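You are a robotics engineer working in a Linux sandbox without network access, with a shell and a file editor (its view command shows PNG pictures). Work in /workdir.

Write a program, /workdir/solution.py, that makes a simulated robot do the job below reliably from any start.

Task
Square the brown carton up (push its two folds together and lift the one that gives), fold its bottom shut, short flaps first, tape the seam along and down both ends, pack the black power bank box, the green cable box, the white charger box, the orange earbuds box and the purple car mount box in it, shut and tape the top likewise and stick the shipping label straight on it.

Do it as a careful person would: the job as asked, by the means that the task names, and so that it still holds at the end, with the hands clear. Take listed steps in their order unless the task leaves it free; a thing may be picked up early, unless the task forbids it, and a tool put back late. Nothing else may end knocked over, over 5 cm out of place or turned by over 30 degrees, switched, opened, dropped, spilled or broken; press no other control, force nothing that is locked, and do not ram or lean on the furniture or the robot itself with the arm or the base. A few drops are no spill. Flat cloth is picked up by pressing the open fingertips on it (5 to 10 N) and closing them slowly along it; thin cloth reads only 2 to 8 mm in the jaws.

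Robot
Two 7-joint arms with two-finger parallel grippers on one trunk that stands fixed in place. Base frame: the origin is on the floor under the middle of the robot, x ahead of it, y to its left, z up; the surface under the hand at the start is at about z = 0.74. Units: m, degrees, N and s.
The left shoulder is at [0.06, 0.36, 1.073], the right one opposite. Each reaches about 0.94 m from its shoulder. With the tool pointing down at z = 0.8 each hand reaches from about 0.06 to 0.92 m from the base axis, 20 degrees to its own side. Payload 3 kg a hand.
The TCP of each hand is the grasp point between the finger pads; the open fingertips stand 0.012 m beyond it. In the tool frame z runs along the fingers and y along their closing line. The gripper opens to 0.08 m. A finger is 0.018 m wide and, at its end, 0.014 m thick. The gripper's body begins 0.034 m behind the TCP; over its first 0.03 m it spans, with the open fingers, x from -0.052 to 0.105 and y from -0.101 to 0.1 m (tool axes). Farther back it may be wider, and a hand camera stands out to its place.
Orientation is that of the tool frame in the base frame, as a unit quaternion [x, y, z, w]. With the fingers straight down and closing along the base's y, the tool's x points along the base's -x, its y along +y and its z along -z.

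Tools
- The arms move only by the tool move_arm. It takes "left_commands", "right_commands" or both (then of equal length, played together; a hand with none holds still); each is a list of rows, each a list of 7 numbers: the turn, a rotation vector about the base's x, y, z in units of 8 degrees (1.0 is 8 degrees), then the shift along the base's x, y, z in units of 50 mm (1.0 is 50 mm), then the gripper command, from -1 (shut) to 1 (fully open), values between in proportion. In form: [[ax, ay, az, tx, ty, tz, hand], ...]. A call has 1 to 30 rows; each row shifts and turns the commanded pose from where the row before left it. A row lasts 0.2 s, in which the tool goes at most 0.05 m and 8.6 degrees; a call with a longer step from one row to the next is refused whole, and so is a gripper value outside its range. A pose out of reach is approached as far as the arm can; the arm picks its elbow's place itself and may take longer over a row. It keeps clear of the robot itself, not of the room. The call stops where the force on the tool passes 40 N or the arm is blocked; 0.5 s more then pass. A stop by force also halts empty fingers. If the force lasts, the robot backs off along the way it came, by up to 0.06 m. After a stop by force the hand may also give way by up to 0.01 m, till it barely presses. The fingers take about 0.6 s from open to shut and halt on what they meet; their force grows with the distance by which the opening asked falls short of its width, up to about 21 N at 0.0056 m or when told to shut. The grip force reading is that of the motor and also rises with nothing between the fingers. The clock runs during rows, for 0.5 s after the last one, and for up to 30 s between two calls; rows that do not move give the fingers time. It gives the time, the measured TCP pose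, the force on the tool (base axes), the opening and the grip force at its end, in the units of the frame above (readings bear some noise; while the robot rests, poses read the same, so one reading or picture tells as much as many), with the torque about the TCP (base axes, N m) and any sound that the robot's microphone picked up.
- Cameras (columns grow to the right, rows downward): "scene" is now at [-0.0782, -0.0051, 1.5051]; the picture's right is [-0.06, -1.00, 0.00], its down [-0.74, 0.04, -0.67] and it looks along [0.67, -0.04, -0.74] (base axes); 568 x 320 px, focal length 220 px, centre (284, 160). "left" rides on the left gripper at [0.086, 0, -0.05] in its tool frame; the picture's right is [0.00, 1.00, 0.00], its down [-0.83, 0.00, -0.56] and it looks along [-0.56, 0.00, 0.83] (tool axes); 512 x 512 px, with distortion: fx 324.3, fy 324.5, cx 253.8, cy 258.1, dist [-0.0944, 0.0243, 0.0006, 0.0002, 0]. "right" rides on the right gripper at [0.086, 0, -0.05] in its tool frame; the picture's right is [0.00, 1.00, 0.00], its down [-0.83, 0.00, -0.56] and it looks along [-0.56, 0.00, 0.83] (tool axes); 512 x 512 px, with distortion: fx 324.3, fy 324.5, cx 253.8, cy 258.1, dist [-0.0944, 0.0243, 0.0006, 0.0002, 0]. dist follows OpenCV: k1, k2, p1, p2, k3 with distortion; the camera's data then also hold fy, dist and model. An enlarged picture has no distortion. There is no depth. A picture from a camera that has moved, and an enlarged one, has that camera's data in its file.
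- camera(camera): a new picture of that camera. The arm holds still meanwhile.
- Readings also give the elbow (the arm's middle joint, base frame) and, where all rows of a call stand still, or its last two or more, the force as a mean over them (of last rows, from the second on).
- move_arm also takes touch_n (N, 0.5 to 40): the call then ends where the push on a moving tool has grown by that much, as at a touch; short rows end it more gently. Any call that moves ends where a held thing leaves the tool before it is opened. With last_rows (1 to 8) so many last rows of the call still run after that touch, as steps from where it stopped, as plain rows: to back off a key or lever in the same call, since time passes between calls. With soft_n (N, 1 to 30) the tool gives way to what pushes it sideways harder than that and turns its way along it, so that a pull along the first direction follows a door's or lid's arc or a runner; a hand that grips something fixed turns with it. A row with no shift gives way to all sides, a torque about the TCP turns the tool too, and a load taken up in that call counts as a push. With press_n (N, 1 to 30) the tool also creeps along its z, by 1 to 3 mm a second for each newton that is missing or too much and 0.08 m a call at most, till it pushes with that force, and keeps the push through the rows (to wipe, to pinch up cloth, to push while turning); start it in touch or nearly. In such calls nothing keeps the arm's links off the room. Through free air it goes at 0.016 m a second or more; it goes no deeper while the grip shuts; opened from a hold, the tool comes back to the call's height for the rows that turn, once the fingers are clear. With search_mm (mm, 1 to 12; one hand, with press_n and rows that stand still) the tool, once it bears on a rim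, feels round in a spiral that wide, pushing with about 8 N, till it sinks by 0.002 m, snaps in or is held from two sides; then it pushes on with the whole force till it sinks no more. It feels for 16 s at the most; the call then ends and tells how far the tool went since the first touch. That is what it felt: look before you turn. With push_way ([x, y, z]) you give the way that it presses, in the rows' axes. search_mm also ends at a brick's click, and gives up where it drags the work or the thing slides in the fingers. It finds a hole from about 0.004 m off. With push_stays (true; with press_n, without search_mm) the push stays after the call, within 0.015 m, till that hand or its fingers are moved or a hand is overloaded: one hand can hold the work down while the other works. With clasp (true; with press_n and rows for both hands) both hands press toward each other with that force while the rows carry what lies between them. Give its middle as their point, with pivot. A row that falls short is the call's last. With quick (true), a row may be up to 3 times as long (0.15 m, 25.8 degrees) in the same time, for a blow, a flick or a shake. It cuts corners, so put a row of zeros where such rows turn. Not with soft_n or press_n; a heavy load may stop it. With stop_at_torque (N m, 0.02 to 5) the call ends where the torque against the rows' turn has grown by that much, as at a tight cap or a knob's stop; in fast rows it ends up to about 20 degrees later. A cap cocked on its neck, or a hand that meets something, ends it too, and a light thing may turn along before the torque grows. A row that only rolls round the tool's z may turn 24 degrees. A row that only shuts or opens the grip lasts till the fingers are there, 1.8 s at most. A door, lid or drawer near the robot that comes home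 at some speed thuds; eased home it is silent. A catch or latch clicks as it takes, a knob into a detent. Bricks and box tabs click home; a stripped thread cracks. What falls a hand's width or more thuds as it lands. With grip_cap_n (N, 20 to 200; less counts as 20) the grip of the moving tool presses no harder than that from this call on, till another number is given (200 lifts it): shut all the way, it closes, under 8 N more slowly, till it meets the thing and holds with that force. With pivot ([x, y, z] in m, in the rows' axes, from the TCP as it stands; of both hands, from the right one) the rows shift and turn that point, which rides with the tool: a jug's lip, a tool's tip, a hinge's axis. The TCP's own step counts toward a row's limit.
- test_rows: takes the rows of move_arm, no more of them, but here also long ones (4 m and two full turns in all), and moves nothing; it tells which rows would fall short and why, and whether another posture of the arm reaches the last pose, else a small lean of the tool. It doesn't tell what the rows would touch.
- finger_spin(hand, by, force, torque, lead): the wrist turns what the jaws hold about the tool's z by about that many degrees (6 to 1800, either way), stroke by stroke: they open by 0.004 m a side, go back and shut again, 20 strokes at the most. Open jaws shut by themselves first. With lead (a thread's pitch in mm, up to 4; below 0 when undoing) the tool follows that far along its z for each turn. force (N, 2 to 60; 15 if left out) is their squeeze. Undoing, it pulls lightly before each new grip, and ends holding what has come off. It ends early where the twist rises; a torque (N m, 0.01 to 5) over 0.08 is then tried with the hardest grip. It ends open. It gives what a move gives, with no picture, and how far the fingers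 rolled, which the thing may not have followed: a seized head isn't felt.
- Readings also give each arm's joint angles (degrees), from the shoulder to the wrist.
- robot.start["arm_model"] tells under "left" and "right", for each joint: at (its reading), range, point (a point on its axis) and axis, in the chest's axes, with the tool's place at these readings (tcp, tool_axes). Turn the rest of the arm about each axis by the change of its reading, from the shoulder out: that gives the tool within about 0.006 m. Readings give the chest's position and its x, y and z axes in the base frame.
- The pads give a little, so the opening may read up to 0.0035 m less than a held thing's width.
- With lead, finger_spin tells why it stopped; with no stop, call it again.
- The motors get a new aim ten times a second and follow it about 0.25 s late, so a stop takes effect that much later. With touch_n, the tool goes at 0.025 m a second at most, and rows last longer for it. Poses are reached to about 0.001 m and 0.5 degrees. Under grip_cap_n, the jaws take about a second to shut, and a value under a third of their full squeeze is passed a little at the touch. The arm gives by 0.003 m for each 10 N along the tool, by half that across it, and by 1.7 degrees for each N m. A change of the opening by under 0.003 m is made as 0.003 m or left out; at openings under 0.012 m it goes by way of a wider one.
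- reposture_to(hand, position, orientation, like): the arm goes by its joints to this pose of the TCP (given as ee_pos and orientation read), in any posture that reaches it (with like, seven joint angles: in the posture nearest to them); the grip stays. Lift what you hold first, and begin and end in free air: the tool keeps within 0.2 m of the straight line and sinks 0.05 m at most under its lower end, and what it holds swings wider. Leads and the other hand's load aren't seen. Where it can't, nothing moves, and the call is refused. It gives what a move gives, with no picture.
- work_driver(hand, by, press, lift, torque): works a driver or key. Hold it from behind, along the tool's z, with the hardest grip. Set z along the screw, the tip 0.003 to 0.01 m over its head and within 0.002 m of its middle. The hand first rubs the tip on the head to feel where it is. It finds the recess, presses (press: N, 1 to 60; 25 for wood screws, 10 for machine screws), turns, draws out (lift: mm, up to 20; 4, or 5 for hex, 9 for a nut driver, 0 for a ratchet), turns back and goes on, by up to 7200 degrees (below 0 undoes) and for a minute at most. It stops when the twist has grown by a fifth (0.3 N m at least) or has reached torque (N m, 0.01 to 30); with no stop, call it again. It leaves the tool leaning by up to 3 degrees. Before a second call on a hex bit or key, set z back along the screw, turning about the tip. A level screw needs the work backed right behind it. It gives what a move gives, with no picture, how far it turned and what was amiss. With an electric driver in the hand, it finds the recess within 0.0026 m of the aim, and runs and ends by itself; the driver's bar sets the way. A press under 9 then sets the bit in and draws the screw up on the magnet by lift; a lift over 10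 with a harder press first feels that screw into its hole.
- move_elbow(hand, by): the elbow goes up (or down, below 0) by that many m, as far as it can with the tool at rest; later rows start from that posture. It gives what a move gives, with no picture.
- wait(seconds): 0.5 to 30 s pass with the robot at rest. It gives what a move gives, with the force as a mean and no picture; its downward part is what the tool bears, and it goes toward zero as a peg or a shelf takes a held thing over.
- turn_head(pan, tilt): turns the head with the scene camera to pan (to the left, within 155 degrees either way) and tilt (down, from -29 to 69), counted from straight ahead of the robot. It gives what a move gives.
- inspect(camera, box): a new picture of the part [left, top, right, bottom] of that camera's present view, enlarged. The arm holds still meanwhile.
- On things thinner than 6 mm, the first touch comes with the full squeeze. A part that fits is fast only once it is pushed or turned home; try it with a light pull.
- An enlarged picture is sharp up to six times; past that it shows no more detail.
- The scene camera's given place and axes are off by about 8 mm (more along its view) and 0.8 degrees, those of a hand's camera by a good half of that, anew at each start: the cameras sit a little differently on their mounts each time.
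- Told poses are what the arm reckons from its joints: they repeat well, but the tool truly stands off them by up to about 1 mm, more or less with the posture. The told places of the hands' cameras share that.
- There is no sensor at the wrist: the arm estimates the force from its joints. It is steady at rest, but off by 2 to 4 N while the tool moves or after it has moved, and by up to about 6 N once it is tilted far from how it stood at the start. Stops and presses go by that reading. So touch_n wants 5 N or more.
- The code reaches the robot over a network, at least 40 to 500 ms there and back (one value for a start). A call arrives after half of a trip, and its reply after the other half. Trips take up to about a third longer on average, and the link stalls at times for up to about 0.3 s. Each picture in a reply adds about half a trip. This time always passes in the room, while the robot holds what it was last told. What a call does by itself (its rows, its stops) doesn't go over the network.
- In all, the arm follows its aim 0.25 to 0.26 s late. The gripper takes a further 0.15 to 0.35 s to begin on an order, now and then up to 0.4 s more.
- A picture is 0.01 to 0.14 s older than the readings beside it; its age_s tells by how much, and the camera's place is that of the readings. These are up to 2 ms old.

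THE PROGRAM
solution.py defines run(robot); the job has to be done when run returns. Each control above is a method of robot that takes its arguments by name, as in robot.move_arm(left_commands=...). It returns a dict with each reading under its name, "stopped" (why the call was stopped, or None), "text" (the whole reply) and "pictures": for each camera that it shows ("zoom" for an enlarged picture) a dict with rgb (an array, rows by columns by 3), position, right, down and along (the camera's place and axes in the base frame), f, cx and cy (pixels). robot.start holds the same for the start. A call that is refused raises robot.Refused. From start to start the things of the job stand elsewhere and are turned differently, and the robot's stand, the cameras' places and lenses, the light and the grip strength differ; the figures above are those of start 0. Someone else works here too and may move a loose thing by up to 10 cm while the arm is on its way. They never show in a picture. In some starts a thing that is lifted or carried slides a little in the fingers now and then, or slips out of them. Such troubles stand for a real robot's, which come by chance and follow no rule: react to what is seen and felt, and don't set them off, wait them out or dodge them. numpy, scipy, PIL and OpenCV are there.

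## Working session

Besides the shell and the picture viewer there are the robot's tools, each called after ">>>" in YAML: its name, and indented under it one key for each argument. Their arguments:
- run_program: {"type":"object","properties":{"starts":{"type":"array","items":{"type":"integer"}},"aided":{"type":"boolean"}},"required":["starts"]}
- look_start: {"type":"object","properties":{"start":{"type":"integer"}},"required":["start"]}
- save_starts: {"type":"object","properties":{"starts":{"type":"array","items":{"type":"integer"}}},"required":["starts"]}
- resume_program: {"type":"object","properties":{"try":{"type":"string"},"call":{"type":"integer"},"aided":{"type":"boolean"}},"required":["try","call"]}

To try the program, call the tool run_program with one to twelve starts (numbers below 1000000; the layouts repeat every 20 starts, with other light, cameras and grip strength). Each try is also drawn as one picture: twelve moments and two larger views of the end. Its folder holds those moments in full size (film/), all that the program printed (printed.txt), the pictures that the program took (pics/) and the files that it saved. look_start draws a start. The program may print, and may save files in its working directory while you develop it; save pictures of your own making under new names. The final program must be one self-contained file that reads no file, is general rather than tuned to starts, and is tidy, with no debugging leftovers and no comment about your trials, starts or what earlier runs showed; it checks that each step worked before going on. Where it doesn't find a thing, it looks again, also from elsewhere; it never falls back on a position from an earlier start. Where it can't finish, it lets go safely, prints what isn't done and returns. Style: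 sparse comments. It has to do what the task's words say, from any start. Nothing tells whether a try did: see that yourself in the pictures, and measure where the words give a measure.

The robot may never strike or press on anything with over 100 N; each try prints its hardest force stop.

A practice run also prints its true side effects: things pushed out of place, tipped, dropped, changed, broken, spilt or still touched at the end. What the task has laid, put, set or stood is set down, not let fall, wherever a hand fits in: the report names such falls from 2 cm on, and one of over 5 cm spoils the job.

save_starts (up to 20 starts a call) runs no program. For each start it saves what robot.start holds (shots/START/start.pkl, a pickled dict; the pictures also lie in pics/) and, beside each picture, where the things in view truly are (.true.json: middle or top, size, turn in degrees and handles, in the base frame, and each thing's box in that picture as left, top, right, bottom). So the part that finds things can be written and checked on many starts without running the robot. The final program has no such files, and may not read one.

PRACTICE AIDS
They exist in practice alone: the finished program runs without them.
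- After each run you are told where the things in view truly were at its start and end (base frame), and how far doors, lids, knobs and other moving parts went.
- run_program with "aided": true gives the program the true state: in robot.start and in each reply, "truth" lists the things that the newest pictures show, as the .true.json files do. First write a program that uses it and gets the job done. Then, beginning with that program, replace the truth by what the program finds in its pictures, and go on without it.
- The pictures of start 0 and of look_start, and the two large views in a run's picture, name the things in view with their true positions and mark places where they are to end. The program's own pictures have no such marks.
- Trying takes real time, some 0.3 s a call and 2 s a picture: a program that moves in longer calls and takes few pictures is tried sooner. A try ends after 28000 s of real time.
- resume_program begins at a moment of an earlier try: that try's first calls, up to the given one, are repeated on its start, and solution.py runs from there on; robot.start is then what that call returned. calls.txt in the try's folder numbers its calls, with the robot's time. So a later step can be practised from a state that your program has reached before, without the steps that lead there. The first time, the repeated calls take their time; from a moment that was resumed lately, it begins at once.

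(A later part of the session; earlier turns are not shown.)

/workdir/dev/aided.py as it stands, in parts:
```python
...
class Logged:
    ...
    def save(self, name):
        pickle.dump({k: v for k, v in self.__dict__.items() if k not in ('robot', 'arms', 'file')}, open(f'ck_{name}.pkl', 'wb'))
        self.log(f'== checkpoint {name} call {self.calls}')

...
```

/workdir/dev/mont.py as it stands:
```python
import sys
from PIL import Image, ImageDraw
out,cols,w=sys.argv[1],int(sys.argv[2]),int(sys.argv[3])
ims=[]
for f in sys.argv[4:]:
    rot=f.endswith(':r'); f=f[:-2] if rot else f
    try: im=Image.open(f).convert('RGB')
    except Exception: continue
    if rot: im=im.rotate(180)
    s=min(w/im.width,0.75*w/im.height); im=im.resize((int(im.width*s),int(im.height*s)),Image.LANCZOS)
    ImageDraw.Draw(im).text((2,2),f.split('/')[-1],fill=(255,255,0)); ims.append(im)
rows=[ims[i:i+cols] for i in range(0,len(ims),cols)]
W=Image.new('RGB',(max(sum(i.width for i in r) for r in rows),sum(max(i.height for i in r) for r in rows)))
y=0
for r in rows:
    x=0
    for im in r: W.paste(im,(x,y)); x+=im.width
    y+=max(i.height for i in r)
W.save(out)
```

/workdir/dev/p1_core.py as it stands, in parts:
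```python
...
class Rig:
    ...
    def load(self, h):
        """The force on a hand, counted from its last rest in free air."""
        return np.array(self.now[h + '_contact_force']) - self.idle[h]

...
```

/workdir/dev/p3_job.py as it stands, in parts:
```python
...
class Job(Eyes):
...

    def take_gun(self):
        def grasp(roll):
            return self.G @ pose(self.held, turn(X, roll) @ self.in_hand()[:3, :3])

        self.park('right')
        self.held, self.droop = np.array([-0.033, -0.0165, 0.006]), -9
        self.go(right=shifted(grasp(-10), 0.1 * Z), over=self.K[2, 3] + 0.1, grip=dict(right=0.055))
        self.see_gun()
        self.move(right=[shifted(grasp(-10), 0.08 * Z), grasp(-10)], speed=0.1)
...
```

```bash
cd /workdir; for s in 21 25 32 57 22 26 31 55 43 44; do echo "## $s"; (W=170 dev/lg 090_start$s 6 6; W=170 dev/lg 090_start$s 22 22) | grep -E 'held|take_gun:(18[25]|191|19[6-9]|20)' | sed -E 's/r \[[^]]*\] e\[[^]]*\] //; s/take_gun//; s/ t[0-9]+ / /; s/ \| / /' | tr '\n' ';' | cut -c1-1500; echo; done
```

```text
## 21
#90 :182 0d F[-1.5,0.4,-8.5] g22.1 ;#91 :185 0d F[-0.7,-0.9,-7.5] g22.1 ;#92 :191 0d F[-0.3,-2.5,-5.0] g22.1 q[-37,-2,31,146,110,50,27] ;   held [-0.0331 -0.0158  0.0067] 4.0;#95 :197 0d F[-0.7,0.0,-0.1] g22.1 q[-35,5,31,144,112,45,21] ;#99 :200 1d F[1.3,1.8,5.9] g22.1 ;#100 :201 0d F[1.2,0.6,-2.6] g22.1 q[-43,4,34,146,113,59,18] ;   held [-0.0328 -0.0154  0.0069] -10.8;#103 :204 0d F[0.5,1.1,0.1] g22.1 ;#104 :205 0d F[-0.7,-2.3,1.2] g22.1 q[-26,28,43,108,103,65,56] ;   held [-0.0343 -0.0155  0.007 ] -10.1;#316 :182 0d F[1.8,0.6,-5.9] g22.1 ;#317 :185 0d F[0.6,2.3,-5.4] g22.1 ;#318 :191 1d F[1.7,-1.7,-4.1] g22.1 q[-17,-2,15,146,113,48,26] ;   held [-0.0328 -0.0158  0.0067] -2.0;#321 :197 0d F[1.5,0.6,0.8] g22.1 q[-18,6,14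,145,118,52,17] ;#325 :200 0d F[-1.7,1.0,6.5] g22.1 ;#326 :201 0d F[-2.6,1.0,-1.6] g22.1 q[-26,4,20,147,117,59,17] ;   held [-0.0327 -0.0158  0.0064] -8.2;#329 :204 0d F[0.5,1.9,-1.0] g22.1 ;#330 :205 1d F[1.4,-1.2,2.0] g22.1 q[-14,24,26,117,108,72,50] ;   held [-0.0333 -0.0156  0.0063] -8.1;

## 25
#90 :182 1d F[-0.2,-1.2,-2.4] g22.1 ;#91 :185 1d F[-1.3,-1.4,-4.3] g22.1 ;#92 :191 1d F[-0.1,-0.7,-1.3] g22.1 q[-13,-3,10,147,113,49,25] ;   held [-0.0318 -0.0169  0.0062] 6.0;#95 :197 0d F[0.3,-0.3,0.1] g22.1 q[-12,3,11,146,115,42,22] ;#98 :200 0d F[1.0,0.1,7.1] g22.1 ;#99 :201 0d F[-0.6,0.0,-2.3] g22.1 q[-15,2,8,148,116,60,17] ;   held [-0.0316 -0.0169  0.0065] -8.1;#102 :204 0d F[1.3,-0.2,-1.4] g22.1 ;#103 :205 0d F[1.7,-1.2,0.8] g22.1 q[-7,22,19,108,106,72,60] ;   held [-0.0316 -0.0168  0.0063] -7.3;#314 :182 0d F[-2.5,0.9,-3.5] g22.1 ;#315 :185 0d F[-0.5,2.2,-4.3] g22.1 ;#316 :191 0d F[0.8,1.6,-3.0] g22.1 q[-18,-3,19,147,116,47,25] ;   held [-0.0316 -0.0172  0.0072] 9.6;#319 :197 0d F[-1.3,-1.2,-0.6] g22.1 q[-16,3,20,144,117,36,23] ;#322 :200 1d F[0.8,0.7,6.6] g22.1 ;#323 :201 0d F[1.2,1.0,-0.3] g22.1 q[-20,2,17,148,120,58,17] ;   held [-0.0329 -0.0171  0.0074] -9.0;#326 :204 0d F[-0.1,0.1,-0.4] g22.1 ;#327 :205 0d F[2.0,-2.2,0.2] g22.1 q[-14,24,26,119,110,74,48] ;   held [-0.032  -0.0166  0.0077] -8.9;

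## 32
#91 :182 0d F[2.8,0.4,-2.4] g22.1 ;#92 :185 0d F[1.6,-0.4,-3.7] g22.1 ;#93 :191 0d F[-2.5,3.6,-3.7] g22.1 q[-22,-3,28,147,122,45,24] ;   held [-0.0325 -0.0178  0.0061] 4.0;#96 :197 0d F[2.0,-0.2,-0.1] g22.1 q[-21,4,28,145,124,40,17] ;#99 :200 0d F[-1.5,-1.7,6.8] g22.1 ;#100 :201 0d F[0.3,-1.6,0.9] g22.1 q[-28,2,30,148,125,55,15] ;   held [-0.0327 -0.0176  0.0061] -9.3;#103 :204 0d F[-0.6,0.6,-1.8] g22.1 ;#104 :205 0d F[-3.9,2.6,0.3] g21.8 q[-17,26,34,106,105,66,58] ;   held [-0.0334 -0.0178  0.0054] -9.2;#318 :182 0d F[-0.4,0.8,-2.6] g22.1 ;#319 :185 0d F[-0.6,3.0,-3.9] g22.1 ;#320 :191 0d F[-2.2,2.8,-3.1] g22.1 q[-12,-2,20,146,124,42,22] ;   held [-0.0326 -0.0176  0.0048] 4.2;#323 :197 0d F[0.4,0.1,-0.5] g22.1 q[-11,5,21,144,128,39,17] ;#327 :200 1d F[-1.1,0.3,7.1] g22.1 ;#328 :201 0d F[0.2,0.2,0.5] g22.1 q[-20,3,26,147,128,54,14] ;   held [-0.0333 -0.0176  0.0043] -8.9;#331 :204 0d F[-1.7,-0.8,-0.6] g22.1 ;#332 :205 0d F[-5.2,-1.2,0.4] g22.1 q[-13,27,27,114,110,70,48] ;   held [-0.0327 -0.0181  0.0041] -8.5;

## 57
#91 :182 1d F[-0.8,0.4,-7.1] g22.0 ;#92 :185 1d F[-1.6,1.0,-6.4] g22.0 ;#93 :191 0d F[-2.9,-1.2,-8.2] g22.0 q[-2,-4,1,148,114,48,25] ;   held [-0.0339 -0.0172  0.007 ] 15.7;#96 :197 0d F[-0.4,0.7,1.0] g22.0 q[1,1,5,144,111,30,30] ;#100 :200 0d F[0.7,0.2,6.1] g22.0 ;#101 :201 0d F[0.9,0.0,-1.9] g22.0 q[-5,1,0,149,118,59,18] ;   held [-0.0344 -0.0171  0.0078] -10.7;#104 :204 0d F[-0.8,-0.1,0.6] g22.0 ;#105 :205 0d F[-0.3,3.2,0.1] g22.0 q[6,12,7,122,114,79,56] ;   held [-0.0348 -0.0172  0.0072] -9.9;#316 :182 0d F[-1.1,1.2,-6.5] g22.0 ;#317 :185 0d F[1.0,0.9,-6.4] g22.0 ;#318 :191 0d F[-4.3,-0.7,-5.6] g22.0 q[-16,-4,18,148,117,47,25] ;   held [-0.0344 -0.0172  0.0063] 19.5;#321 :197 0d F[2.4,-0.3,0.0] g22.0 q[-12,2,22,143,111,23,34] ;#325 :200 0d F[-1.0,1.1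,3.4] g22.0 ;#326 :201 0d F[-2.0,-0.1,-1.4] g22.0 q[-18,1,16,149,121,57,16] ;   held [-0.0348 -0.0169  0.0069] -10.6;#329 :204 0d F[0.4,0.7,-1.2] g22.0 ;#330 :205 0d F[0.8,3.4,-1.2] g22.0 q[-12,20,24,125,112,78,46] ;   held [-0.0352 -0.0177  0.0063] -11.3;

## 22
#92 :182 0d F[0.5,1.1,-5.1] g22.0 ;#93 :185 0d F[-0.4,0.3,-6.0] g22.0 ;#94 :191 0d F[-2.3,4.3,-6.4] g22.0 q[-26,11,36,131,120,36,23] ;   held [-0.0335 -0.0178  0.0057] 4.5;#97 :197 0d F[0.7,1.5,0.3] g22.0 q[-24,17,35,129,123,30,17] ;#101 :200 1d F[-0.8,-2.3,5.3] g22.0 ;#102 :201 0d F[-2.3,-1.0,0.1] g22.0 q[-27,15,34,133,125,46,14] ;   held [-0.0333 -0.0177  0.006 ] -9.2;#105 :204 1d F[1.1,0.8,-2.0] g22.0 ;#106 :205 1d F[-0.8,0.7,-1.4] g22.0 q[-14,43,39,84,93,57,66] ;   held [-0.0324 -0.0179  0.0053] -9.0;

## 26
#92 :182 0d F[1.0,0.5,-3.8] g22.1 ;#93 :185 0d F[0.6,1.1,-6.1] g22.1 ;#94 :191 0d F[-1.7,2.6,-6.8] g22.1 q[-29,12,40,130,122,33,21] ;   held [-0.035  -0.0174  0.0067] 3.5;#97 :197 0d F[-0.2,-0.2,-0.4] g22.1 q[-28,19,40,128,125,29,14] ;#101 :200 1d F[0.3,-0.4,6.3] g22.1 ;#102 :201 0d F[-1.5,0.7,0.2] g22.1 q[-31,16,40,132,127,44,11] ;   held [-0.0342 -0.0171  0.0069] -9.2;#105 :204 0d F[1.2,-1.1,-0.5] g22.1 ;#106 :205 0d F[1.8,-0.8,-1.5] g22.1 q[-9,57,39,62,81,56,76] ;   held [-0.0343 -0.0169  0.0069] -9.2;

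## 31
#93 :182 0d F[-1.4,-0.8,-3.6] g22.0 ;#94 :185 0d F[-0.6,-1.5,-3.2] g22.0 ;#95 :191 0d F[0.3,0.4,-7.1] g22.0 q[-24,9,27,133,114,41,26] ;   held [-0.0314 -0.0166  0.0058] 1.9;#98 :197 0d F[0.5,-0.1,0.6] g22.0 q[-27,16,30,131,116,39,19] ;#102 :200 1d F[-0.7,-0.7,7.0] g22.0 ;#103 :201 1d F[-1.0,-0.8,-1.0] g22.0 q[-30,14,30,134,119,50,16] ;   held [-0.0314 -0.0174  0.0057] -7.9;#106 :204 0d F[0.6,0.0,0.6] g22.0 ;#107 :205 1d F[-0.2,2.3,2.1] g22.0 q[-13,44,36,81,90,59,68] ;   held [-0.0315 -0.017   0.0054] -7.9;

## 55
#92 :182 0d F[-1.0,-0.4,-4.5] g22.0 ;#93 :185 0d F[-0.6,0.4,-5.4] g22.0 ;#94 :191 1d F[-1.1,1.7,-4.8] g22.0 q[-25,14,42,127,128,29,16] ;   held [-0.0343 -0.0168  0.0053] 4.5;#97 :197 1d F[0.6,-0.1,1.6] g22.0 q[-23,21,41,124,133,24,8] ;#101 :200 0d F[1.2,1.3,2.7] g22.0 ;#102 :201 0d F[-0.5,1.9,-1.8] g22.0 q[-27,18,41,129,132,41,8] ;   held [-0.0349 -0.0169  0.0053] -11.1;#105 :204 0d F[0.7,-1.3,-0.1] g22.0 ;#106 :205 0d F[-0.1,-0.2,0.6] g22.0 q[-10,50,43,76,91,52,65] ;   held [-0.0338 -0.017   0.0051] -10.5;

## 43
#90 :182 0d F[-0.5,-1.0,-5.9] g22.0 ;#91 :185 0d F[-0.3,-0.1,-5.4] g22.0 ;#92 :191 0d F[-2.4,-0.5,-5.9] g22.0 q[-45,10,37,133,102,46,29] ;   held [-0.0332 -0.0168  0.0053] 2.2;#95 :197 0d F[0.4,0.0,-0.3] g22.0 q[-45,17,38,132,104,41,23] ;#99 :200 1d F[0.2,-0.4,6.9] g22.0 ;#100 :201 0d F[0.3,1.3,-1.2] g22.0 q[-48,16,38,133,105,53,21] ;   held [-0.0329 -0.0169  0.0051] -7.2;#103 :204 0d F[0.7,-2.2,0.4] g22.0 ;#104 :205 0d F[-0.1,-2.3,0.3] g22.0 q[-30,37,46,97,88,63,65] ;   held [-0.0334 -0.0169  0.0056] -6.6;   extra {'stopped': 'stopped in row 10 (right hand): the held thing left the tool; the commanded pose is now the measured one'};#317 :182 0d F[0.2,-0.4,0.1] g0.0 q[-31,18,30,129,-15,46,-3] ;FAILED 22  Stuck('stopped in row 10 (right hand): the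 held thing left the tool; the commanded pose is now the measured one') [];

## 44
#93 :182 0d F[2.0,-1.3,-4.8] g21.8 ;#94 :185 0d F[2.3,-0.7,-5.6] g21.8 ;#95 :191 0d F[0.1,-0.6,-4.9] g21.8 q[-29,11,39,131,120,35,22] ;   held [-0.0311 -0.0175  0.0048] 4.6;#98 :197 0d F[-0.7,0.8,0.0] g21.8 q[-26,18,37,128,123,30,16] ;#101 :200 1d F[0.8,2.3,6.3] g21.8 ;#102 :201 0d F[-0.2,1.5,-2.0] g21.8 q[-32,16,39,132,125,45,12] ;   held [-0.0319 -0.0171  0.0045] -7.9;#105 :204 0d F[1.0,-0.4,1.0] g21.8 ;#106 :205 0d F[-0.5,-0.8,1.1] g21.8 q[-9,55,39,64,81,55,76] ;   held [-0.0323 -0.0167  0.0037] -8.6;#317 :182 0d F[-0.9,0.9,-4.8] g21.8 ;#318 :185 0d F[0.1,0.6,-4.1] g21.8 ;   extra {'stopped': 'stopped in row 18 (right hand): the held thing left the tool; the commanded pose is now the measured one'};#319 :191 39d F[-0.3,3.4,-0.5] g0.0 q[-31,15,37,125,84,46,16] thud;FAILED 22  Stuck('stopped in row 18 (right hand): the held thing left the tool; the commanded pose is now the measured one') ['#319 heard thud'];
```

```bash
cd /workdir; ls runs/090_start44 | grep -v -E '^(ck|rec)'; cat runs/090_start44/printed.txt | cut -c1-400 | tail; ls runs/090_start44/film runs/090_start44/pics | head -30; tail -3 runs/090_start44/calls.txt | cut -c1-600
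```

```text
calls.txt
film
film.png
log.txt
pics
printed.txt
solution.py
edge 0.48000000000000004 side 0.1
FAILED 22 take_gun Stuck('stopped in row 18 (right hand): the held thing left the tool; the commanded pose is now the measured one') ['#319 heard thud']
runs/090_start44/film:
00_0s.png
01_30s.png
02_58s.png
03_91s.png
04_118s.png
05_150s.png
06_189s.png
07_237s.png
08_296s.png
09_370s.png
10_458s.png
11_551s.png

runs/090_start44/pics:
000_left.json
000_left.png
000_right.json
000_right.png
000_scene.json
000_scene.png
002_left.json
002_left.png
003_right.json
003_right.png
004_zoom.json
004_zoom.png
005_zoom.json
005_zoom.png
006_zoom.json
317 544.7 s move_arm
318 546.1 s move_arm
319 550.7 s move_arm
```

```bash
cd /workdir; for s in 21 25 32 57 22 55 43 44; do echo "## $s"; grep -E 'in hand' runs/090_start$s/log.txt | tr '\n' ';' | sed 's/in hand//g' | cut -c1-400; echo;  grep -E 'packed' runs/090_start$s/log.txt | awk '{printf "%s %s%s%s %s %s; ", $2, $(NF-4), $(NF-3), $(NF-2), $(NF-1), $NF}'; echo; done; python3 dev/mont.py tmp/m.png 3 620 runs/090_start27/film/11*.png runs/090_start43/film/11*.png runs/090_start44/film/11*.png runs/090_start22/film/11*.png runs/090_start55/film/11*.png runs/090_start31/film/11*.png
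```

```text
## 21
    [-0.007 -0.     0.014] 0;    [-0.007  0.     0.011] 0;    [-0.009 -0.     0.017] 0;    [-0.008 -0.     0.016] 0;    [-0.008  0.     0.018] 0;

black [0.076,0.018,0.013] 181 0; green [-0.069,0.015,0.011] 181 0; white [0.001,0.021,0.013] 179 0; orange [0.073,0.019,0.042] 1 0; purple [0.001,0.021,0.046] -1 0; 
## 25
    [-0.007 -0.     0.015] 0;    [-0.011 -0.     0.023] 1;    [-0.008 -0.001  0.018] 0;    [-0.008 -0.     0.016] 0;    [-0.009 -0.001  0.017] 0;

black [0.071,0.021,0.013] 182 0; green [-0.067,0.018,0.011] 181 0; white [0.001,0.018,0.013] 180 0; orange [0.074,0.02,0.042] 0 0; purple [-0.0,0.018,0.046] 1 0; 
## 32
    [-0.007  0.001  0.015] 0;    [-0.006  0.     0.012] 0;    [-0.008 -0.     0.018] 0;    [-0.008  0.     0.016] 0;    [-0.008 -0.     0.017] 0;

black [0.076,0.023,0.013] 181 0; green [-0.068,0.019,0.011] 180 0; white [0.002,0.018,0.013] 181 0; orange [0.075,0.017,0.042] 1 0; purple [-0.001,0.018,0.046] 1 0; 
## 57
    [-0.007 -0.     0.014] 0;    [-0.006  0.     0.012] 0;    [-0.008  0.     0.019] 0;    [-0.009  0.     0.014] 0;    [-0.008 -0.     0.018] 0;

black [0.075,0.019,0.013] 180 0; green [-0.07,0.016,0.011] 181 0; white [0.002,0.022,0.013] 179 0; orange [0.073,0.017,0.042] 181 0; purple [0.001,0.02,0.047] -1 0; 
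## 22
    [-0.008 -0.     0.015] 0;    [-0.007  0.     0.012] 0;    [-0.01  -0.     0.016] 0;    [-0.008  0.     0.015] 0;

black [0.072,0.02,0.013] 180 0; green [-0.065,0.02,0.011] -3 0; white [-0.001,0.018,0.013] 1 0; orange [0.076,0.014,0.042] 0 0; 
## 55
    [-0.007  0.     0.014] 0;    [-0.009 -0.     0.012] 0;

black [0.073,0.024,0.013] 181 0; 
## 43
    [-0.008 -0.     0.014] 0;    [-0.008  0.     0.012] 0;    [-0.01   0.     0.017] 0;    [-0.008  0.     0.015] 0;    [-0.011 -0.001  0.017] 0;

black [0.077,0.018,0.013] 179 0; green [-0.071,0.016,0.011] 181 0; white [0.001,0.016,0.013] 1 0; orange [0.074,0.018,0.042] 0 0; purple [-0.002,0.016,0.046] 1 0; 
## 44
    [-0.007  0.     0.015] 0;    [-0.006  0.     0.013] 1;    [-0.011  0.     0.023] 1;    [-0.006  0.     0.016] 0;    [-0.01   0.001  0.016] 0;

black [0.073,0.017,0.013] 179 0; green [-0.069,0.019,0.011] -1 0; white [0.002,0.017,0.012] 0 0; orange [0.075,0.021,0.042] 1 0; purple [-0.001,0.016,0.046] 0 0; 
```

View /workdir/tmp/m.png

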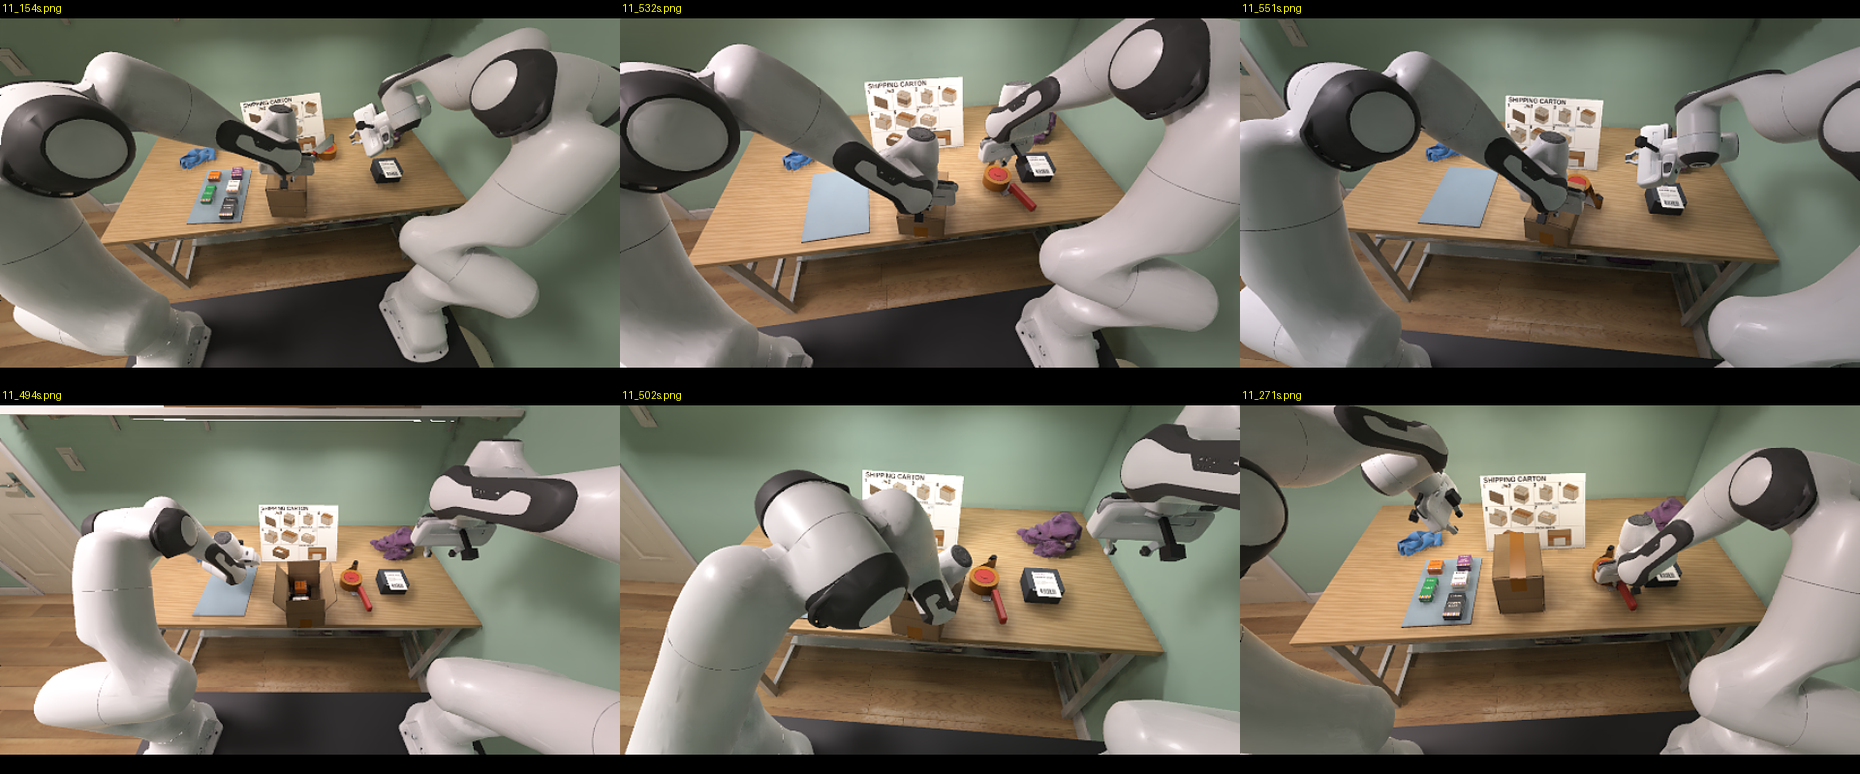

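```bash
cd /workdir; echo 22; W=190 dev/lg 090_start22 16 16 | grep -v carton | tail -14; W=190 dev/lg 090_start22 15 15 | grep -v 'carton ' | tail -19;  W=190 dev/lg 090_start22 18 18 | tail -6; echo 55; W=190 dev/lg 090_start55 14 16 'q\[|extra|=====|flaps'; 
```

```text
22
===== 16 <lambda> 19:59:07
#232 t434 pack:329 | l [0.653,0.35,0.854] e[0,0,0] 0d F[0.4,0.3,1.2] g80.0 q[5,24,-1,134,17,-6,-192] 
#234 t435 pack:332 | l [0.654,0.35,0.783] e[0,-1,-1] 0d F[0.1,1.0,0.5] g80.0 
#235 t437 pack:333 | l [0.654,0.351,0.784] e[0,0,0] 0d F[0.8,1.4,0.8] g50.4 
#236 t438 pack:334 | l [0.654,0.351,0.814] e[0,0,-1] 0d F[-0.5,0.1,-1.1] g50.4 
#237 t444 pack:335 | l [0.528,0.047,0.978] e[0,0,0] 0d F[-0.2,-0.6,-2.0] g50.4 q[42,19,-2,106,-20,75,-39] 
   in hand [-0.01  -0.     0.016] 0
#239 t447 pack:340 | l [0.528,0.046,0.822] e[0,-1,0] 0d F[1.5,-1.1,0.4] g50.4 
#240 t449 pack:341 | l [0.528,0.047,0.783] e[-1,-1,0] 0d F[1.1,-0.5,0.3] g50.4 
#241 t450 pack:343 | l [0.528,0.047,0.783] e[-1,-1,0] 0d F[1.0,-0.5,1.1] g63.4 
#242 t452 pack:353 | l [0.528,0.047,0.978] e[0,-1,0] 0d F[1.7,-0.5,2.0] g63.4 q[42,19,-2,106,-19,75,-39] 
   flaps [-33.5, -32.9, 1.6, -1.4] moved [ 0.0003 -0.0024] -0.0
   packed white charger box [-0.001, 0.018, 0.013] 1 0
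===== 17 <lambda> 20:00:10
#212 t395 pack:329 | l [0.622,0.46,0.844] e[2,0,0] 0d F[-1.3,1.4,1.6] g80.0 q[49,40,-55,128,98,28,96] 
#214 t396 pack:332 | l [0.621,0.46,0.774] e[0,1,0] 0d F[0.1,0.1,-0.1] g80.0 
#215 t398 pack:333 | l [0.62,0.46,0.774] e[0,1,0] 0d F[0.0,0.3,0.1] g40.4 
#216 t399 pack:334 | l [0.62,0.46,0.804] e[0,1,0] 0d F[0.5,0.2,-0.7] g40.4 
#218 t410 pack:335 | l [0.545,0.036,0.978] e[2,0,0] 0d F[1.3,-1.9,-2.0] g40.4 q[71,23,-34,106,-12,68,-56] 
   in hand [-0.007  0.     0.012] 0
#220 t412 pack:340 | l [0.542,0.036,0.829] e[0,0,0] 0d F[0.0,1.8,0.7] g40.4 
#221 t415 pack:341 | l [0.523,0.04,0.788] e[0,0,-1] 0d F[1.3,-0.2,0.5] g40.4 
#222 t416 pack:343 | l [0.523,0.04,0.788] e[0,0,-1] 0d F[1.2,-0.2,0.9] g80.0 
#223 t418 pack:347 | l [0.542,0.036,0.812] e[-1,0,0] 0d F[0.2,0.4,0.3] g80.0 
#224 t420 pack:348 | l [0.542,0.036,0.813] e[0,0,0] 1d F[0.0,0.6,0.4] g0.0 
#225 t422 pack:350 | l [0.542,0.036,0.774] e[-1,0,0] 0d F[1.9,-1.8,-0.4] g0.0 
#226 t423 pack:352 | l [0.542,0.036,0.775] e[-1,0,0] 0d F[0.2,-1.3,0.1] g22.0 
#227 t425 pack:352 | l [0.542,0.036,0.775] e[0,-1,0] 0d F[-0.2,-0.6,0.5] g43.9 
#228 t426 pack:352 | l [0.543,0.035,0.775] e[0,-2,0] 1d F[1.4,3.1,-1.5] g65.0 
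#229 t428 pack:353 | l [0.542,0.037,0.978] e[-1,1,0] 0d F[-0.6,1.6,0.4] g50.2 q[72,22,-34,107,-12,68,-56] 
   flaps [-33.5, -32.9, 1.6, -1.4] moved [-0.0113  0.0067] 11.8
   packed green cable box [-0.065, 0.02, 0.011] -3 0
===== 16 <lambda> 19:59:07
===== 18 <lambda> 20:01:37
#264 t492 pack:329 | l [0.75,0.35,0.853] e[0,0,-1] 0d F[-1.4,2.1,0.5] g80.0 q[-10,36,8,112,-32,6,-152] 
   extra {'stopped': 'stopped in row 4 (left hand): the force on the tool passed its limit at 40 N (the readings are from after the stop); the commanded pose is now the mea'}
#266 t494 pack:332 | l [0.75,0.35,0.796] e[1,-1,12] 0d F[-0.5,-1.6,-0.1] g80.0 q[-5,43,2,109,-32,1,-150] 
FAILED 18 <lambda> Stuck('stopped in row 4 (left hand): the force on the tool passed its limit at 40 N (the readings are from after the stop); the commanded pose is now the measured one') ['
55
===== 14 <lambda> 19:58:17
#193 t424 pack:329 | l [0.535,0.4,0.848] e[0,0,0] 0d F[0.6,-0.1,-0.7] g80.0 q[-12,23,9,121,-7,64,-1] 
#198 t436 pack:335 | l [0.535,0.087,0.978] e[1,-1,0] 0d F[0.2,-0.7,-2.0] g55.8 q[10,15,28,115,-32,70,-45] 
#209 t457 pack:353 | l [0.533,0.088,0.978] e[-1,0,0] 0d F[-1.3,1.2,1.6] g49.9 q[11,14,28,115,-32,70,-45] 
   flaps [-34.6, -34.2, -1.5, 0.0] moved [ 0.0027 -0.0028] -1.1
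===== 15 <lambda> 19:59:49
#213 t471 pack:329 | l [0.62,0.508,0.843] e[0,-2,-1] 0d F[-1.6,-0.2,0.9] g80.0 q[36,35,-47,126,94,26,91] 
#219 t489 pack:335 | l [0.538,0.087,0.978] e[2,2,0] 1d F[2.6,-0.7,-0.6] g40.3 q[70,16,-35,116,-17,64,-56] 
   extra {'stopped': 'stopped in row 6 (left hand): the arm was blocked (forearm on something outside); the commanded pose is now the measured one', 'hardest press of base, trunk or arm so f
#226 t502 pack:350 | l [0.551,0.079,0.793] e[15,-6,18] 10d F[0.4,1.7,-0.8] g0.0 q[68,38,-33,120,-16,32,-45] 
```

```bash
cd /workdir; echo 26; W=190 dev/lg 090_start26 1 7 'flaps|=====|extra' ; W=220 dev/lg 090_start26 7 7 | tail -5; echo 30;  W=260 dev/lg 090_start30 1 2 | tail -8; echo 31;  W=220 dev/lg 090_start31 11 11; grep ' gun ' runs/090_start31/log.txt
```

```text
26
===== 1 centre_blank 19:39:55
===== 2 open_blank 19:40:28
===== 3 stand_up 19:41:36
   flaps [0.1, 0.0, 0, 0.0] moved [ 0.0012 -0.0008] 0.0
===== 4 fold_shorts 19:42:26
   flaps [0.1, 1.3, 70.3, 60.5] moved [0.0098 0.0007] -0.4
===== 5 fold_longs 19:43:21
   flaps [0.1, 90.3, 90.0, 90.0] moved [0.0096 0.0012] 0.2
   flaps [90.1, 90.1, 89.8, 89.8] moved [0.0008 0.0027] -0.3
===== 6 take_gun 19:45:01
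===== 7 tape_far_end 19:47:45
   extra {'right hand out of reach, approached as far as the arm can': 'row 6 (row 6: the arm is stretched; short by 0.009 m and 3.0 degrees)'}
===== 7 tape_far_end 19:47:45
   extra {'right hand out of reach, approached as far as the arm can': 'row 6 (row 6: the arm is stretched; short by 0.009 m and 3.0 degrees)'}
#109 t183 tape_far_end:225 | r [0.905,-0.041,1.045] e[4,-1,85] 3d F[-1.1,1.0,0.9] g22.1 q[4,81,33,25,73,58,114] 
FAILED 7 tape_far_end Stuck('row 6 (row 6: the arm is stretched; short by 0.009 m and 3.0 degrees)') []
30
#27 t41 centre_blank:34 | l [0.513,0.058,0.761] e[0,0,2] 0d F[-1.2,-0.9,5.6] g40.0 | r [0.451,-0.173,0.765] e[0,0,3] 0d F[-1.6,-1.7,6.0] g40.0 
#28 t43 centre_blank:35 | l [0.46,0.089,0.762] e[0,-1,2] 0d F[0.9,-3.0,3.4] g39.7 | r [0.46,-0.15,0.765] e[1,0,3] 0d F[-1.5,-3.1,3.6] g40.0 
#29 t45 centre_blank:36 | l [0.46,0.09,0.862] e[-1,0,0] 0d F[-0.1,-2.6,0.6] g40.0 q[43,11,-9,141,3,28,-58] | r [0.461,-0.15,0.865] e[1,0,0] 0d F[-2.5,0.5,0.0] g40.0 q[50,7,-21,147,6,27,-66] 
===== 2 open_blank 19:42:05
#33 t48 open_blank:55 | l [0.452,0.172,0.765] e[0,0,0] 0d F[-0.7,0.5,-1.0] g40.0 q[35,22,-7,147,13,11,-74] | r [0.451,-0.229,0.768] e[-1,0,1] 0d F[1.6,-0.5,-1.6] g40.0 q[44,21,-20,150,8,12,-74] 
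   extra {'stopped': 'stopped in row 6 (left hand): the force on the tool passed its limit at 40 N (the readings are from after the stop); the commanded pose is now the mea'}
#34 t50 open_blank:56 | l [0.453,0.172,0.759] e[2,9,6] 1d F[0.1,0.3,1.6] g40.0 q[35,24,-7,146,12,12,-74] | r [0.452,-0.224,0.755] e[0,-4,0] 0d F[-0.6,0.8,1.4] g40.0 q[42,24,-18,149,10,11,-74] 
FAILED 2 open_blank Stuck('stopped in row 6 (left hand): the force on the tool passed its limit at 40 N (the readings are from after the stop); the commanded pose is now the measured one') []
31
===== 11 return_gun 19:52:57
#152 t261 return_gun:281 | r [0.492,-0.086,1.148] e[0,0,0] 0d F[1.6,-0.2,0.2] g24.0 
#153 t267 return_gun:282 | r [0.599,-0.287,0.894] e[-1,0,-1] 0d F[1.0,-2.4,1.1] g22.0 q[-32,18,39,130,-19,34,11] 
#154 t268 return_gun:283 | r [0.6,-0.288,0.844] e[0,0,0] 0d F[-1.0,0.9,1.5] g22.0 
   extra {'stopped': 'stopped in row 10 (right hand): the force on the tool passed its limit at 40 N (the readings are from after the stop); the commanded pose is now the m'}
#155 t271 return_gun:284 | r [0.599,-0.289,0.778] e[0,-1,3] 1d F[0.3,-0.7,1.9] g22.0 q[-20,33,23,127,-35,22,22] 
FAILED 11 return_gun Stuck('stopped in row 10 (right hand): the force on the tool passed its limit at 40 N (the readings are from after the stop); the commanded pose is now the measured one') []
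   gun [0.63, -0.285, 0.769] 10.0 0
```

```bash
cd /workdir; cat > tmp/a.py <<'E'
import sys,pickle,glob; sys.path.insert(0,'dev')
import numpy as np
from PIL import Image
np.set_printoptions(precision=3,suppress=True)
for f in sorted(glob.glob('runs/090_start22/rec_2*_box.pkl'))+sorted(glob.glob('runs/090_start22/rec_25*.pkl'))+sorted(glob.glob('runs/090_start22/rec_26*.pkl')):
    r=pickle.load(open(f,'rb')); print(f[-20:],r.get('name'),{n[:6]:t.get('centre',t.get('top')) for n,t in r['truth'].items() if n.endswith('box')})
r=pickle.load(open('runs/090_start22/rec_264_box.pkl','rb')); Image.fromarray(r['pics'][0]['rgb']).save('tmp/a.png')
s=pickle.load(open('shots/0/start.pkl','rb')); print(s['arm_model']['left']['range'])
E
python3 tmp/a.py; ls runs/090_start22/rec_* | tail -5; cat runs/090_start22/printed.txt | cut -c1-300
```

```text
rt22/rec_212_box.pkl green cable box {'black ': [0.614, 0.027, 0.761], 'green ': [0.62, 0.46, 0.76], 'white ': [0.653, 0.35, 0.765], 'orange': [0.735, 0.46, 0.763], 'purple': [0.75, 0.35, 0.765]}
rt22/rec_232_box.pkl white charger box {'black ': [0.605, 0.051, 0.761], 'green ': [0.464, 0.046, 0.759], 'white ': [0.653, 0.35, 0.765], 'orange': [0.735, 0.46, 0.763], 'purple': [0.75, 0.35, 0.765]}
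rt22/rec_245_box.pkl orange earbuds box {'black ': [0.605, 0.051, 0.761], 'green ': [0.458, 0.045, 0.759], 'white ': [0.528, 0.045, 0.761], 'orange': [0.735, 0.46, 0.763], 'purple': [0.75, 0.35, 0.765]}
rt22/rec_264_box.pkl purple car mount box {'black ': [0.603, 0.05, 0.761], 'green ': [0.457, 0.045, 0.759], 'white ': [0.527, 0.044, 0.76], 'orange': [0.603, 0.047, 0.79], 'purple': [0.75, 0.35, 0.765]}
/rec_250_heldbox.pkl orange earbuds box {'black ': [0.605, 0.051, 0.761], 'green ': [0.458, 0.045, 0.759], 'white ': [0.528, 0.045, 0.761], 'orange': [0.528, 0.045, 0.961], 'purple': [0.75, 0.35, 0.765]}
2/rec_261_carton.pkl None {'black ': [0.603, 0.05, 0.761], 'green ': [0.457, 0.045, 0.759], 'white ': [0.527, 0.044, 0.76], 'orange': [0.603, 0.047, 0.79], 'purple': [0.75, 0.35, 0.765]}
rt22/rec_264_box.pkl purple car mount box {'black ': [0.603, 0.05, 0.761], 'green ': [0.457, 0.045, 0.759], 'white ': [0.527, 0.044, 0.76], 'orange': [0.603, 0.047, 0.79], 'purple': [0.75, 0.35, 0.765]}
[[-164.0, 164.0], [-99.0, 99.0], [-164.0, 164.0], [6.0, 174.0], [-164.0, 164.0], [-33.0, 179.0], [-209.0, 119.0]]
runs/090_start22/rec_242_carton.pkl
runs/090_start22/rec_245_box.pkl
runs/090_start22/rec_250_heldbox.pkl
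runs/090_start22/rec_261_carton.pkl
runs/090_start22/rec_264_box.pkl
edge 0.43000000000000005 side 0.1
FAILED 18 <lambda> Stuck('stopped in row 4 (left hand): the force on the tool passed its limit at 40 N (the readings are from after the stop); the commanded pose is now the measured one') ['15: carton moved 0.013 12']
```

View /workdir/tmp/a.png

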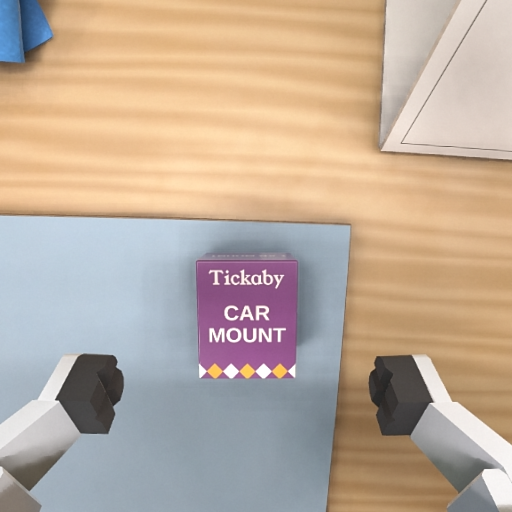

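```bash
cd /workdir
cat tmp/cal.py; cat dev/vis0.py; ls runs/090_start21/rec_* | xargs -n1 basename | tr '\n' ' '
```

```text
import sys,pickle,time; sys.path.insert(0,'/workdir/dev')
from core import *
import cv2
from scipy.optimize import least_squares
from itertools import combinations
CAMS=('left','right','scene')
def rays(p,uv):
    K=np.array([[p['f'],0,p['cx']],[0,p.get('fy') or p['f'],p['cy']],[0,0,1]])
    d=np.array(p['dist'],float) if p.get('dist') is not None else np.zeros(5)
    xy=cv2.undistortPoints(uv[:,None].astype(np.float64),K,d)[:,0]
    r=np.c_[xy,np.ones(len(xy))]; r/=np.linalg.norm(r,axis=1)[:,None]
    return r@np.array([p['right'],p['down'],p['along']])
def feats(p,off=0.5):
    g=cv2.cvtColor(p['rgb'],cv2.COLOR_RGB2GRAY)
    k,d=cv2.SIFT_create(1500,contrastThreshold=0.015,enable_precise_upscale=True).detectAndCompute(g,None)
    d=np.sqrt(d/d.sum(1,keepdims=True))
    return rays(p,np.array([x.pt for x in k])+off),d
def gaps(a,ra,b,rb):
    n=np.cross(ra,rb); s=np.linalg.norm(n,axis=1); d=b-a
    ta=np.sum(np.cross(d,rb)*n,1)/s**2; tb=np.sum(np.cross(d,ra)*n,1)/s**2
    return np.sum(d*n,1)/s/np.hypot(ta,tb),ta,tb
def calibrate(pics,off=0.5,say=True):
    F=[feats(p,off) for p in pics]; M=[]
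    for i,j in combinations(range(len(pics)),2):
        a,b=pics[i]['position'],pics[j]['position']
        if np.linalg.norm(a-b)<0.04: continue
        S=F[i][1]@F[j][1].T; best=S.argmax(1); top=np.sort(S,1)[:,-2:]
        ok=(S.argmax(0)[best]==np.arange(len(S)))&(1-top[:,1]<0.7*(1-top[:,0]))
        ra,rb=F[i][0][ok],F[j][0][best[ok]]
        e,ta,tb=gaps(a,ra,b,rb); ok=(abs(e)<0.03)&(np.minimum(ta,tb)>0.17)&(ta<2)
        if ok.sum()>=6: M.append((i,j,ra[ok],rb[ok]))
    mounts=[p['tcp'][:3,:3] for p in pics]
    def placed(x,k,r):
        c=x.reshape(3,6)[CAMS.index(pics[k]['cam'])]; R=mounts[k]
        return pics[k]['position']+R@c[:3], r@Rotation.from_rotvec(R@c[3:]).as_matrix().T
    sig=np.array([.003]*3+[.005]*3+[.003]*3+[.005]*3+[.006]*3+[.009]*3)
    def err(x): return [gaps(*placed(x,i,ra),*placed(x,j,rb))[0] for i,j,ra,rb in M]
    x=np.zeros(18)
    w=np.concatenate([np.full(len(m[2]),min(1,np.sqrt(25/len(m[2])))) for m in M])
    for scale in (0.01,0.004,0.002,0.0015):
        def res(x):
            e=np.concatenate(err(x))/scale
            return np.r_[w*np.sign(e)*np.sqrt(np.log1p(e*e)),x/sig]
        x=least_squares(res,x,x_scale=sig,max_nfev=8).x
    E=err(x); e=np.concatenate(E)
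    if say:
        print('pairs',len(M),'matches',len(e),'inl',(abs(e)<0.003).sum(),'med',np.median(abs(e)).round(5))
        print(np.round(x.reshape(3,6)*[1e3,1e3,1e3,57.3,57.3,57.3],2))
    P=[]
    for (i,j,ra,rb),e in zip(M,E):
        a,r=placed(x,i,ra); b,r2=placed(x,j,rb); _,ta,tb=gaps(a,r,b,r2)
        ok=(abs(e)<0.002)&(np.sum(r*r2,1)<0.96); P.append((a+r*ta[:,None])[ok])
    return x,np.concatenate(P),M
if __name__=='__main__':
  for s in (37,58,28,46):
    pics,truth=pickle.load(open(f'/workdir/runs/086_start{s}/survey.pkl','rb'))
    t=time.time(); x,P,M=calibrate(pics); print(s,time.time()-t)
    for n,t in truth.items():
        if 'box' in n or 'label' in n:
            ok=(np.linalg.norm(P[:,:2]-t['centre'][:2],axis=1)<0.04)&(abs(P[:,2]-t['foot_top_z'][1])<0.01)
            if ok.sum(): print('  ',n[:6],ok.sum(),np.round(np.median(P[ok,2])-t['foot_top_z'][1],4),end='')
    fl=P[abs(P[:,2])<0.05,2]; print(' floor',len(fl),np.median(fl) if len(fl) else '')
  print([(i,j,len(a)) for i,j,a,b in M])
import numpy as np, cv2
from PIL import Image, ImageDraw
def project(p,X):
    X=np.asarray(X,float); d=X-p['position']
    z=d@p['along']; x=d@p['right']/z; y=d@p['down']/z
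    if p.get('dist') is not None:
        k1,k2,p1,p2,k3=p['dist']; r2=x*x+y*y; s=1+k1*r2+k2*r2**2+k3*r2**3
        x,y=x*s+2*p1*x*y+p2*(r2+2*x*x), y*s+p1*(r2+2*y*y)+2*p2*x*y
    return np.stack([p['cx']+p['f']*x,p['cy']+p.get('fy',p['f'])*y],-1)
def ortho(p,o,eu,ev,ur,vr,res,grid=0.01):
    u=np.arange(ur[0],ur[1],res); v=np.arange(vr[1],vr[0],-res)
    U,V=np.meshgrid(u,v); X=np.array(o)+U[...,None]*np.array(eu)+V[...,None]*np.array(ev)
    q=(project(p,X)-0.5).astype(np.float32)
    im=cv2.remap(p['rgb'],q[...,0],q[...,1],cv2.INTER_CUBIC)
    im=Image.fromarray(im); d=ImageDraw.Draw(im,'RGBA')
    if grid:
        for k in range(int(np.ceil(ur[0]/grid)),int(ur[1]/grid)+1):
            x=(k*grid-ur[0])/res; d.line([x,0,x,im.height],fill=(0,255,255,130 if k%5==0 else 50)); 
            if k%2==0: d.text((x+1,0),str(int(round(k*grid*1000))),fill=(255,255,0))
        for k in range(int(np.ceil(vr[0]/grid)),int(vr[1]/grid)+1):
            y=(vr[1]-k*grid)/res; d.line([0,y,im.width,y],fill=(0,255,255,130 if k%5==0 else 50)); 
            if k%2==0: d.text((0,y),str(int(round(k*grid*1000))),fill=(255,255,0))
    return im
rec_001_survey.pkl rec_003_survey.pkl rec_004_survey.pkl rec_005_survey.pkl rec_007_survey.pkl rec_010_survey.pkl rec_013_survey.pkl rec_016_survey.pkl rec_019_survey.pkl rec_022_blank.pkl rec_029_blank.pkl rec_040_tube.pkl rec_050_carton.pkl rec_062_carton.pkl rec_072_carton.pkl rec_080_carton.pkl rec_085_gun.pkl rec_092_heldgun.pkl rec_100_heldgun.pkl rec_104_heldgun.pkl rec_114_heldgun.pkl rec_127_carton.pkl rec_134_heldgun.pkl rec_154_gun.pkl rec_158_carton.pkl rec_176_carton.pkl rec_185_carton.pkl rec_189_box.pkl rec_194_heldbox.pkl rec_205_carton.pkl rec_208_box.pkl rec_213_heldbox.pkl rec_224_carton.pkl rec_227_box.pkl rec_232_heldbox.pkl rec_237_carton.pkl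 rec_240_box.pkl rec_245_heldbox.pkl rec_256_carton.pkl rec_259_box.pkl rec_264_heldbox.pkl rec_269_carton.pkl rec_279_carton.pkl rec_286_carton.pkl rec_296_carton.pkl rec_305_carton.pkl rec_311_gun.pkl rec_318_heldgun.pkl rec_326_heldgun.pkl rec_330_heldgun.pkl rec_340_heldgun.pkl rec_353_carton.pkl rec_360_heldgun.pkl rec_380_gun.pkl rec_384_carton.pkl rec_387_label.pkl rec_392_label.pkl rec_400_heldlabel.pkl rec_433_stucklabel.pkl 
```

```bash
cd /workdir; cat > dev/sheet.py <<'E'
import sys,pickle,glob,cv2,numpy as np
def sheet(ims,out,cols,h=220):
    rows=[];ims=[cv2.resize(i,(int(i.shape[1]*h/i.shape[0]),h),interpolation=cv2.INTER_AREA) for i in ims]
    for k in range(0,len(ims),cols): rows.append(np.hstack(ims[k:k+cols]))
    w=max(r.shape[1] for r in rows)
    cv2.imwrite(out,np.vstack([np.pad(r,((0,2),(0,w-r.shape[1]),(0,0))) for r in rows])[...,::-1])
def lab(im,t):
    im=im.copy(); s=im.shape[0]/330; cv2.putText(im,t,(4,int(22*s)),0,0.7*s,(255,255,0),max(1,int(2*s))); return im
if __name__=='__main__':
    ims=[]
    for f in sys.argv[4:]:
        r=pickle.load(open(f,'rb'))
        for p in r['pics']: ims.append(lab(p['rgb'],f"{r['stage']} {r['tag']} {p['cam'][0]}"))
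    sheet(ims,sys.argv[1],int(sys.argv[2]),int(sys.argv[3]))
E
python3 dev/sheet.py tmp/m.png 6 270 $(ls runs/090_start21/rec_* | grep -E 'blank|tube|carton' | head -11)
```

```text
(no output)
```

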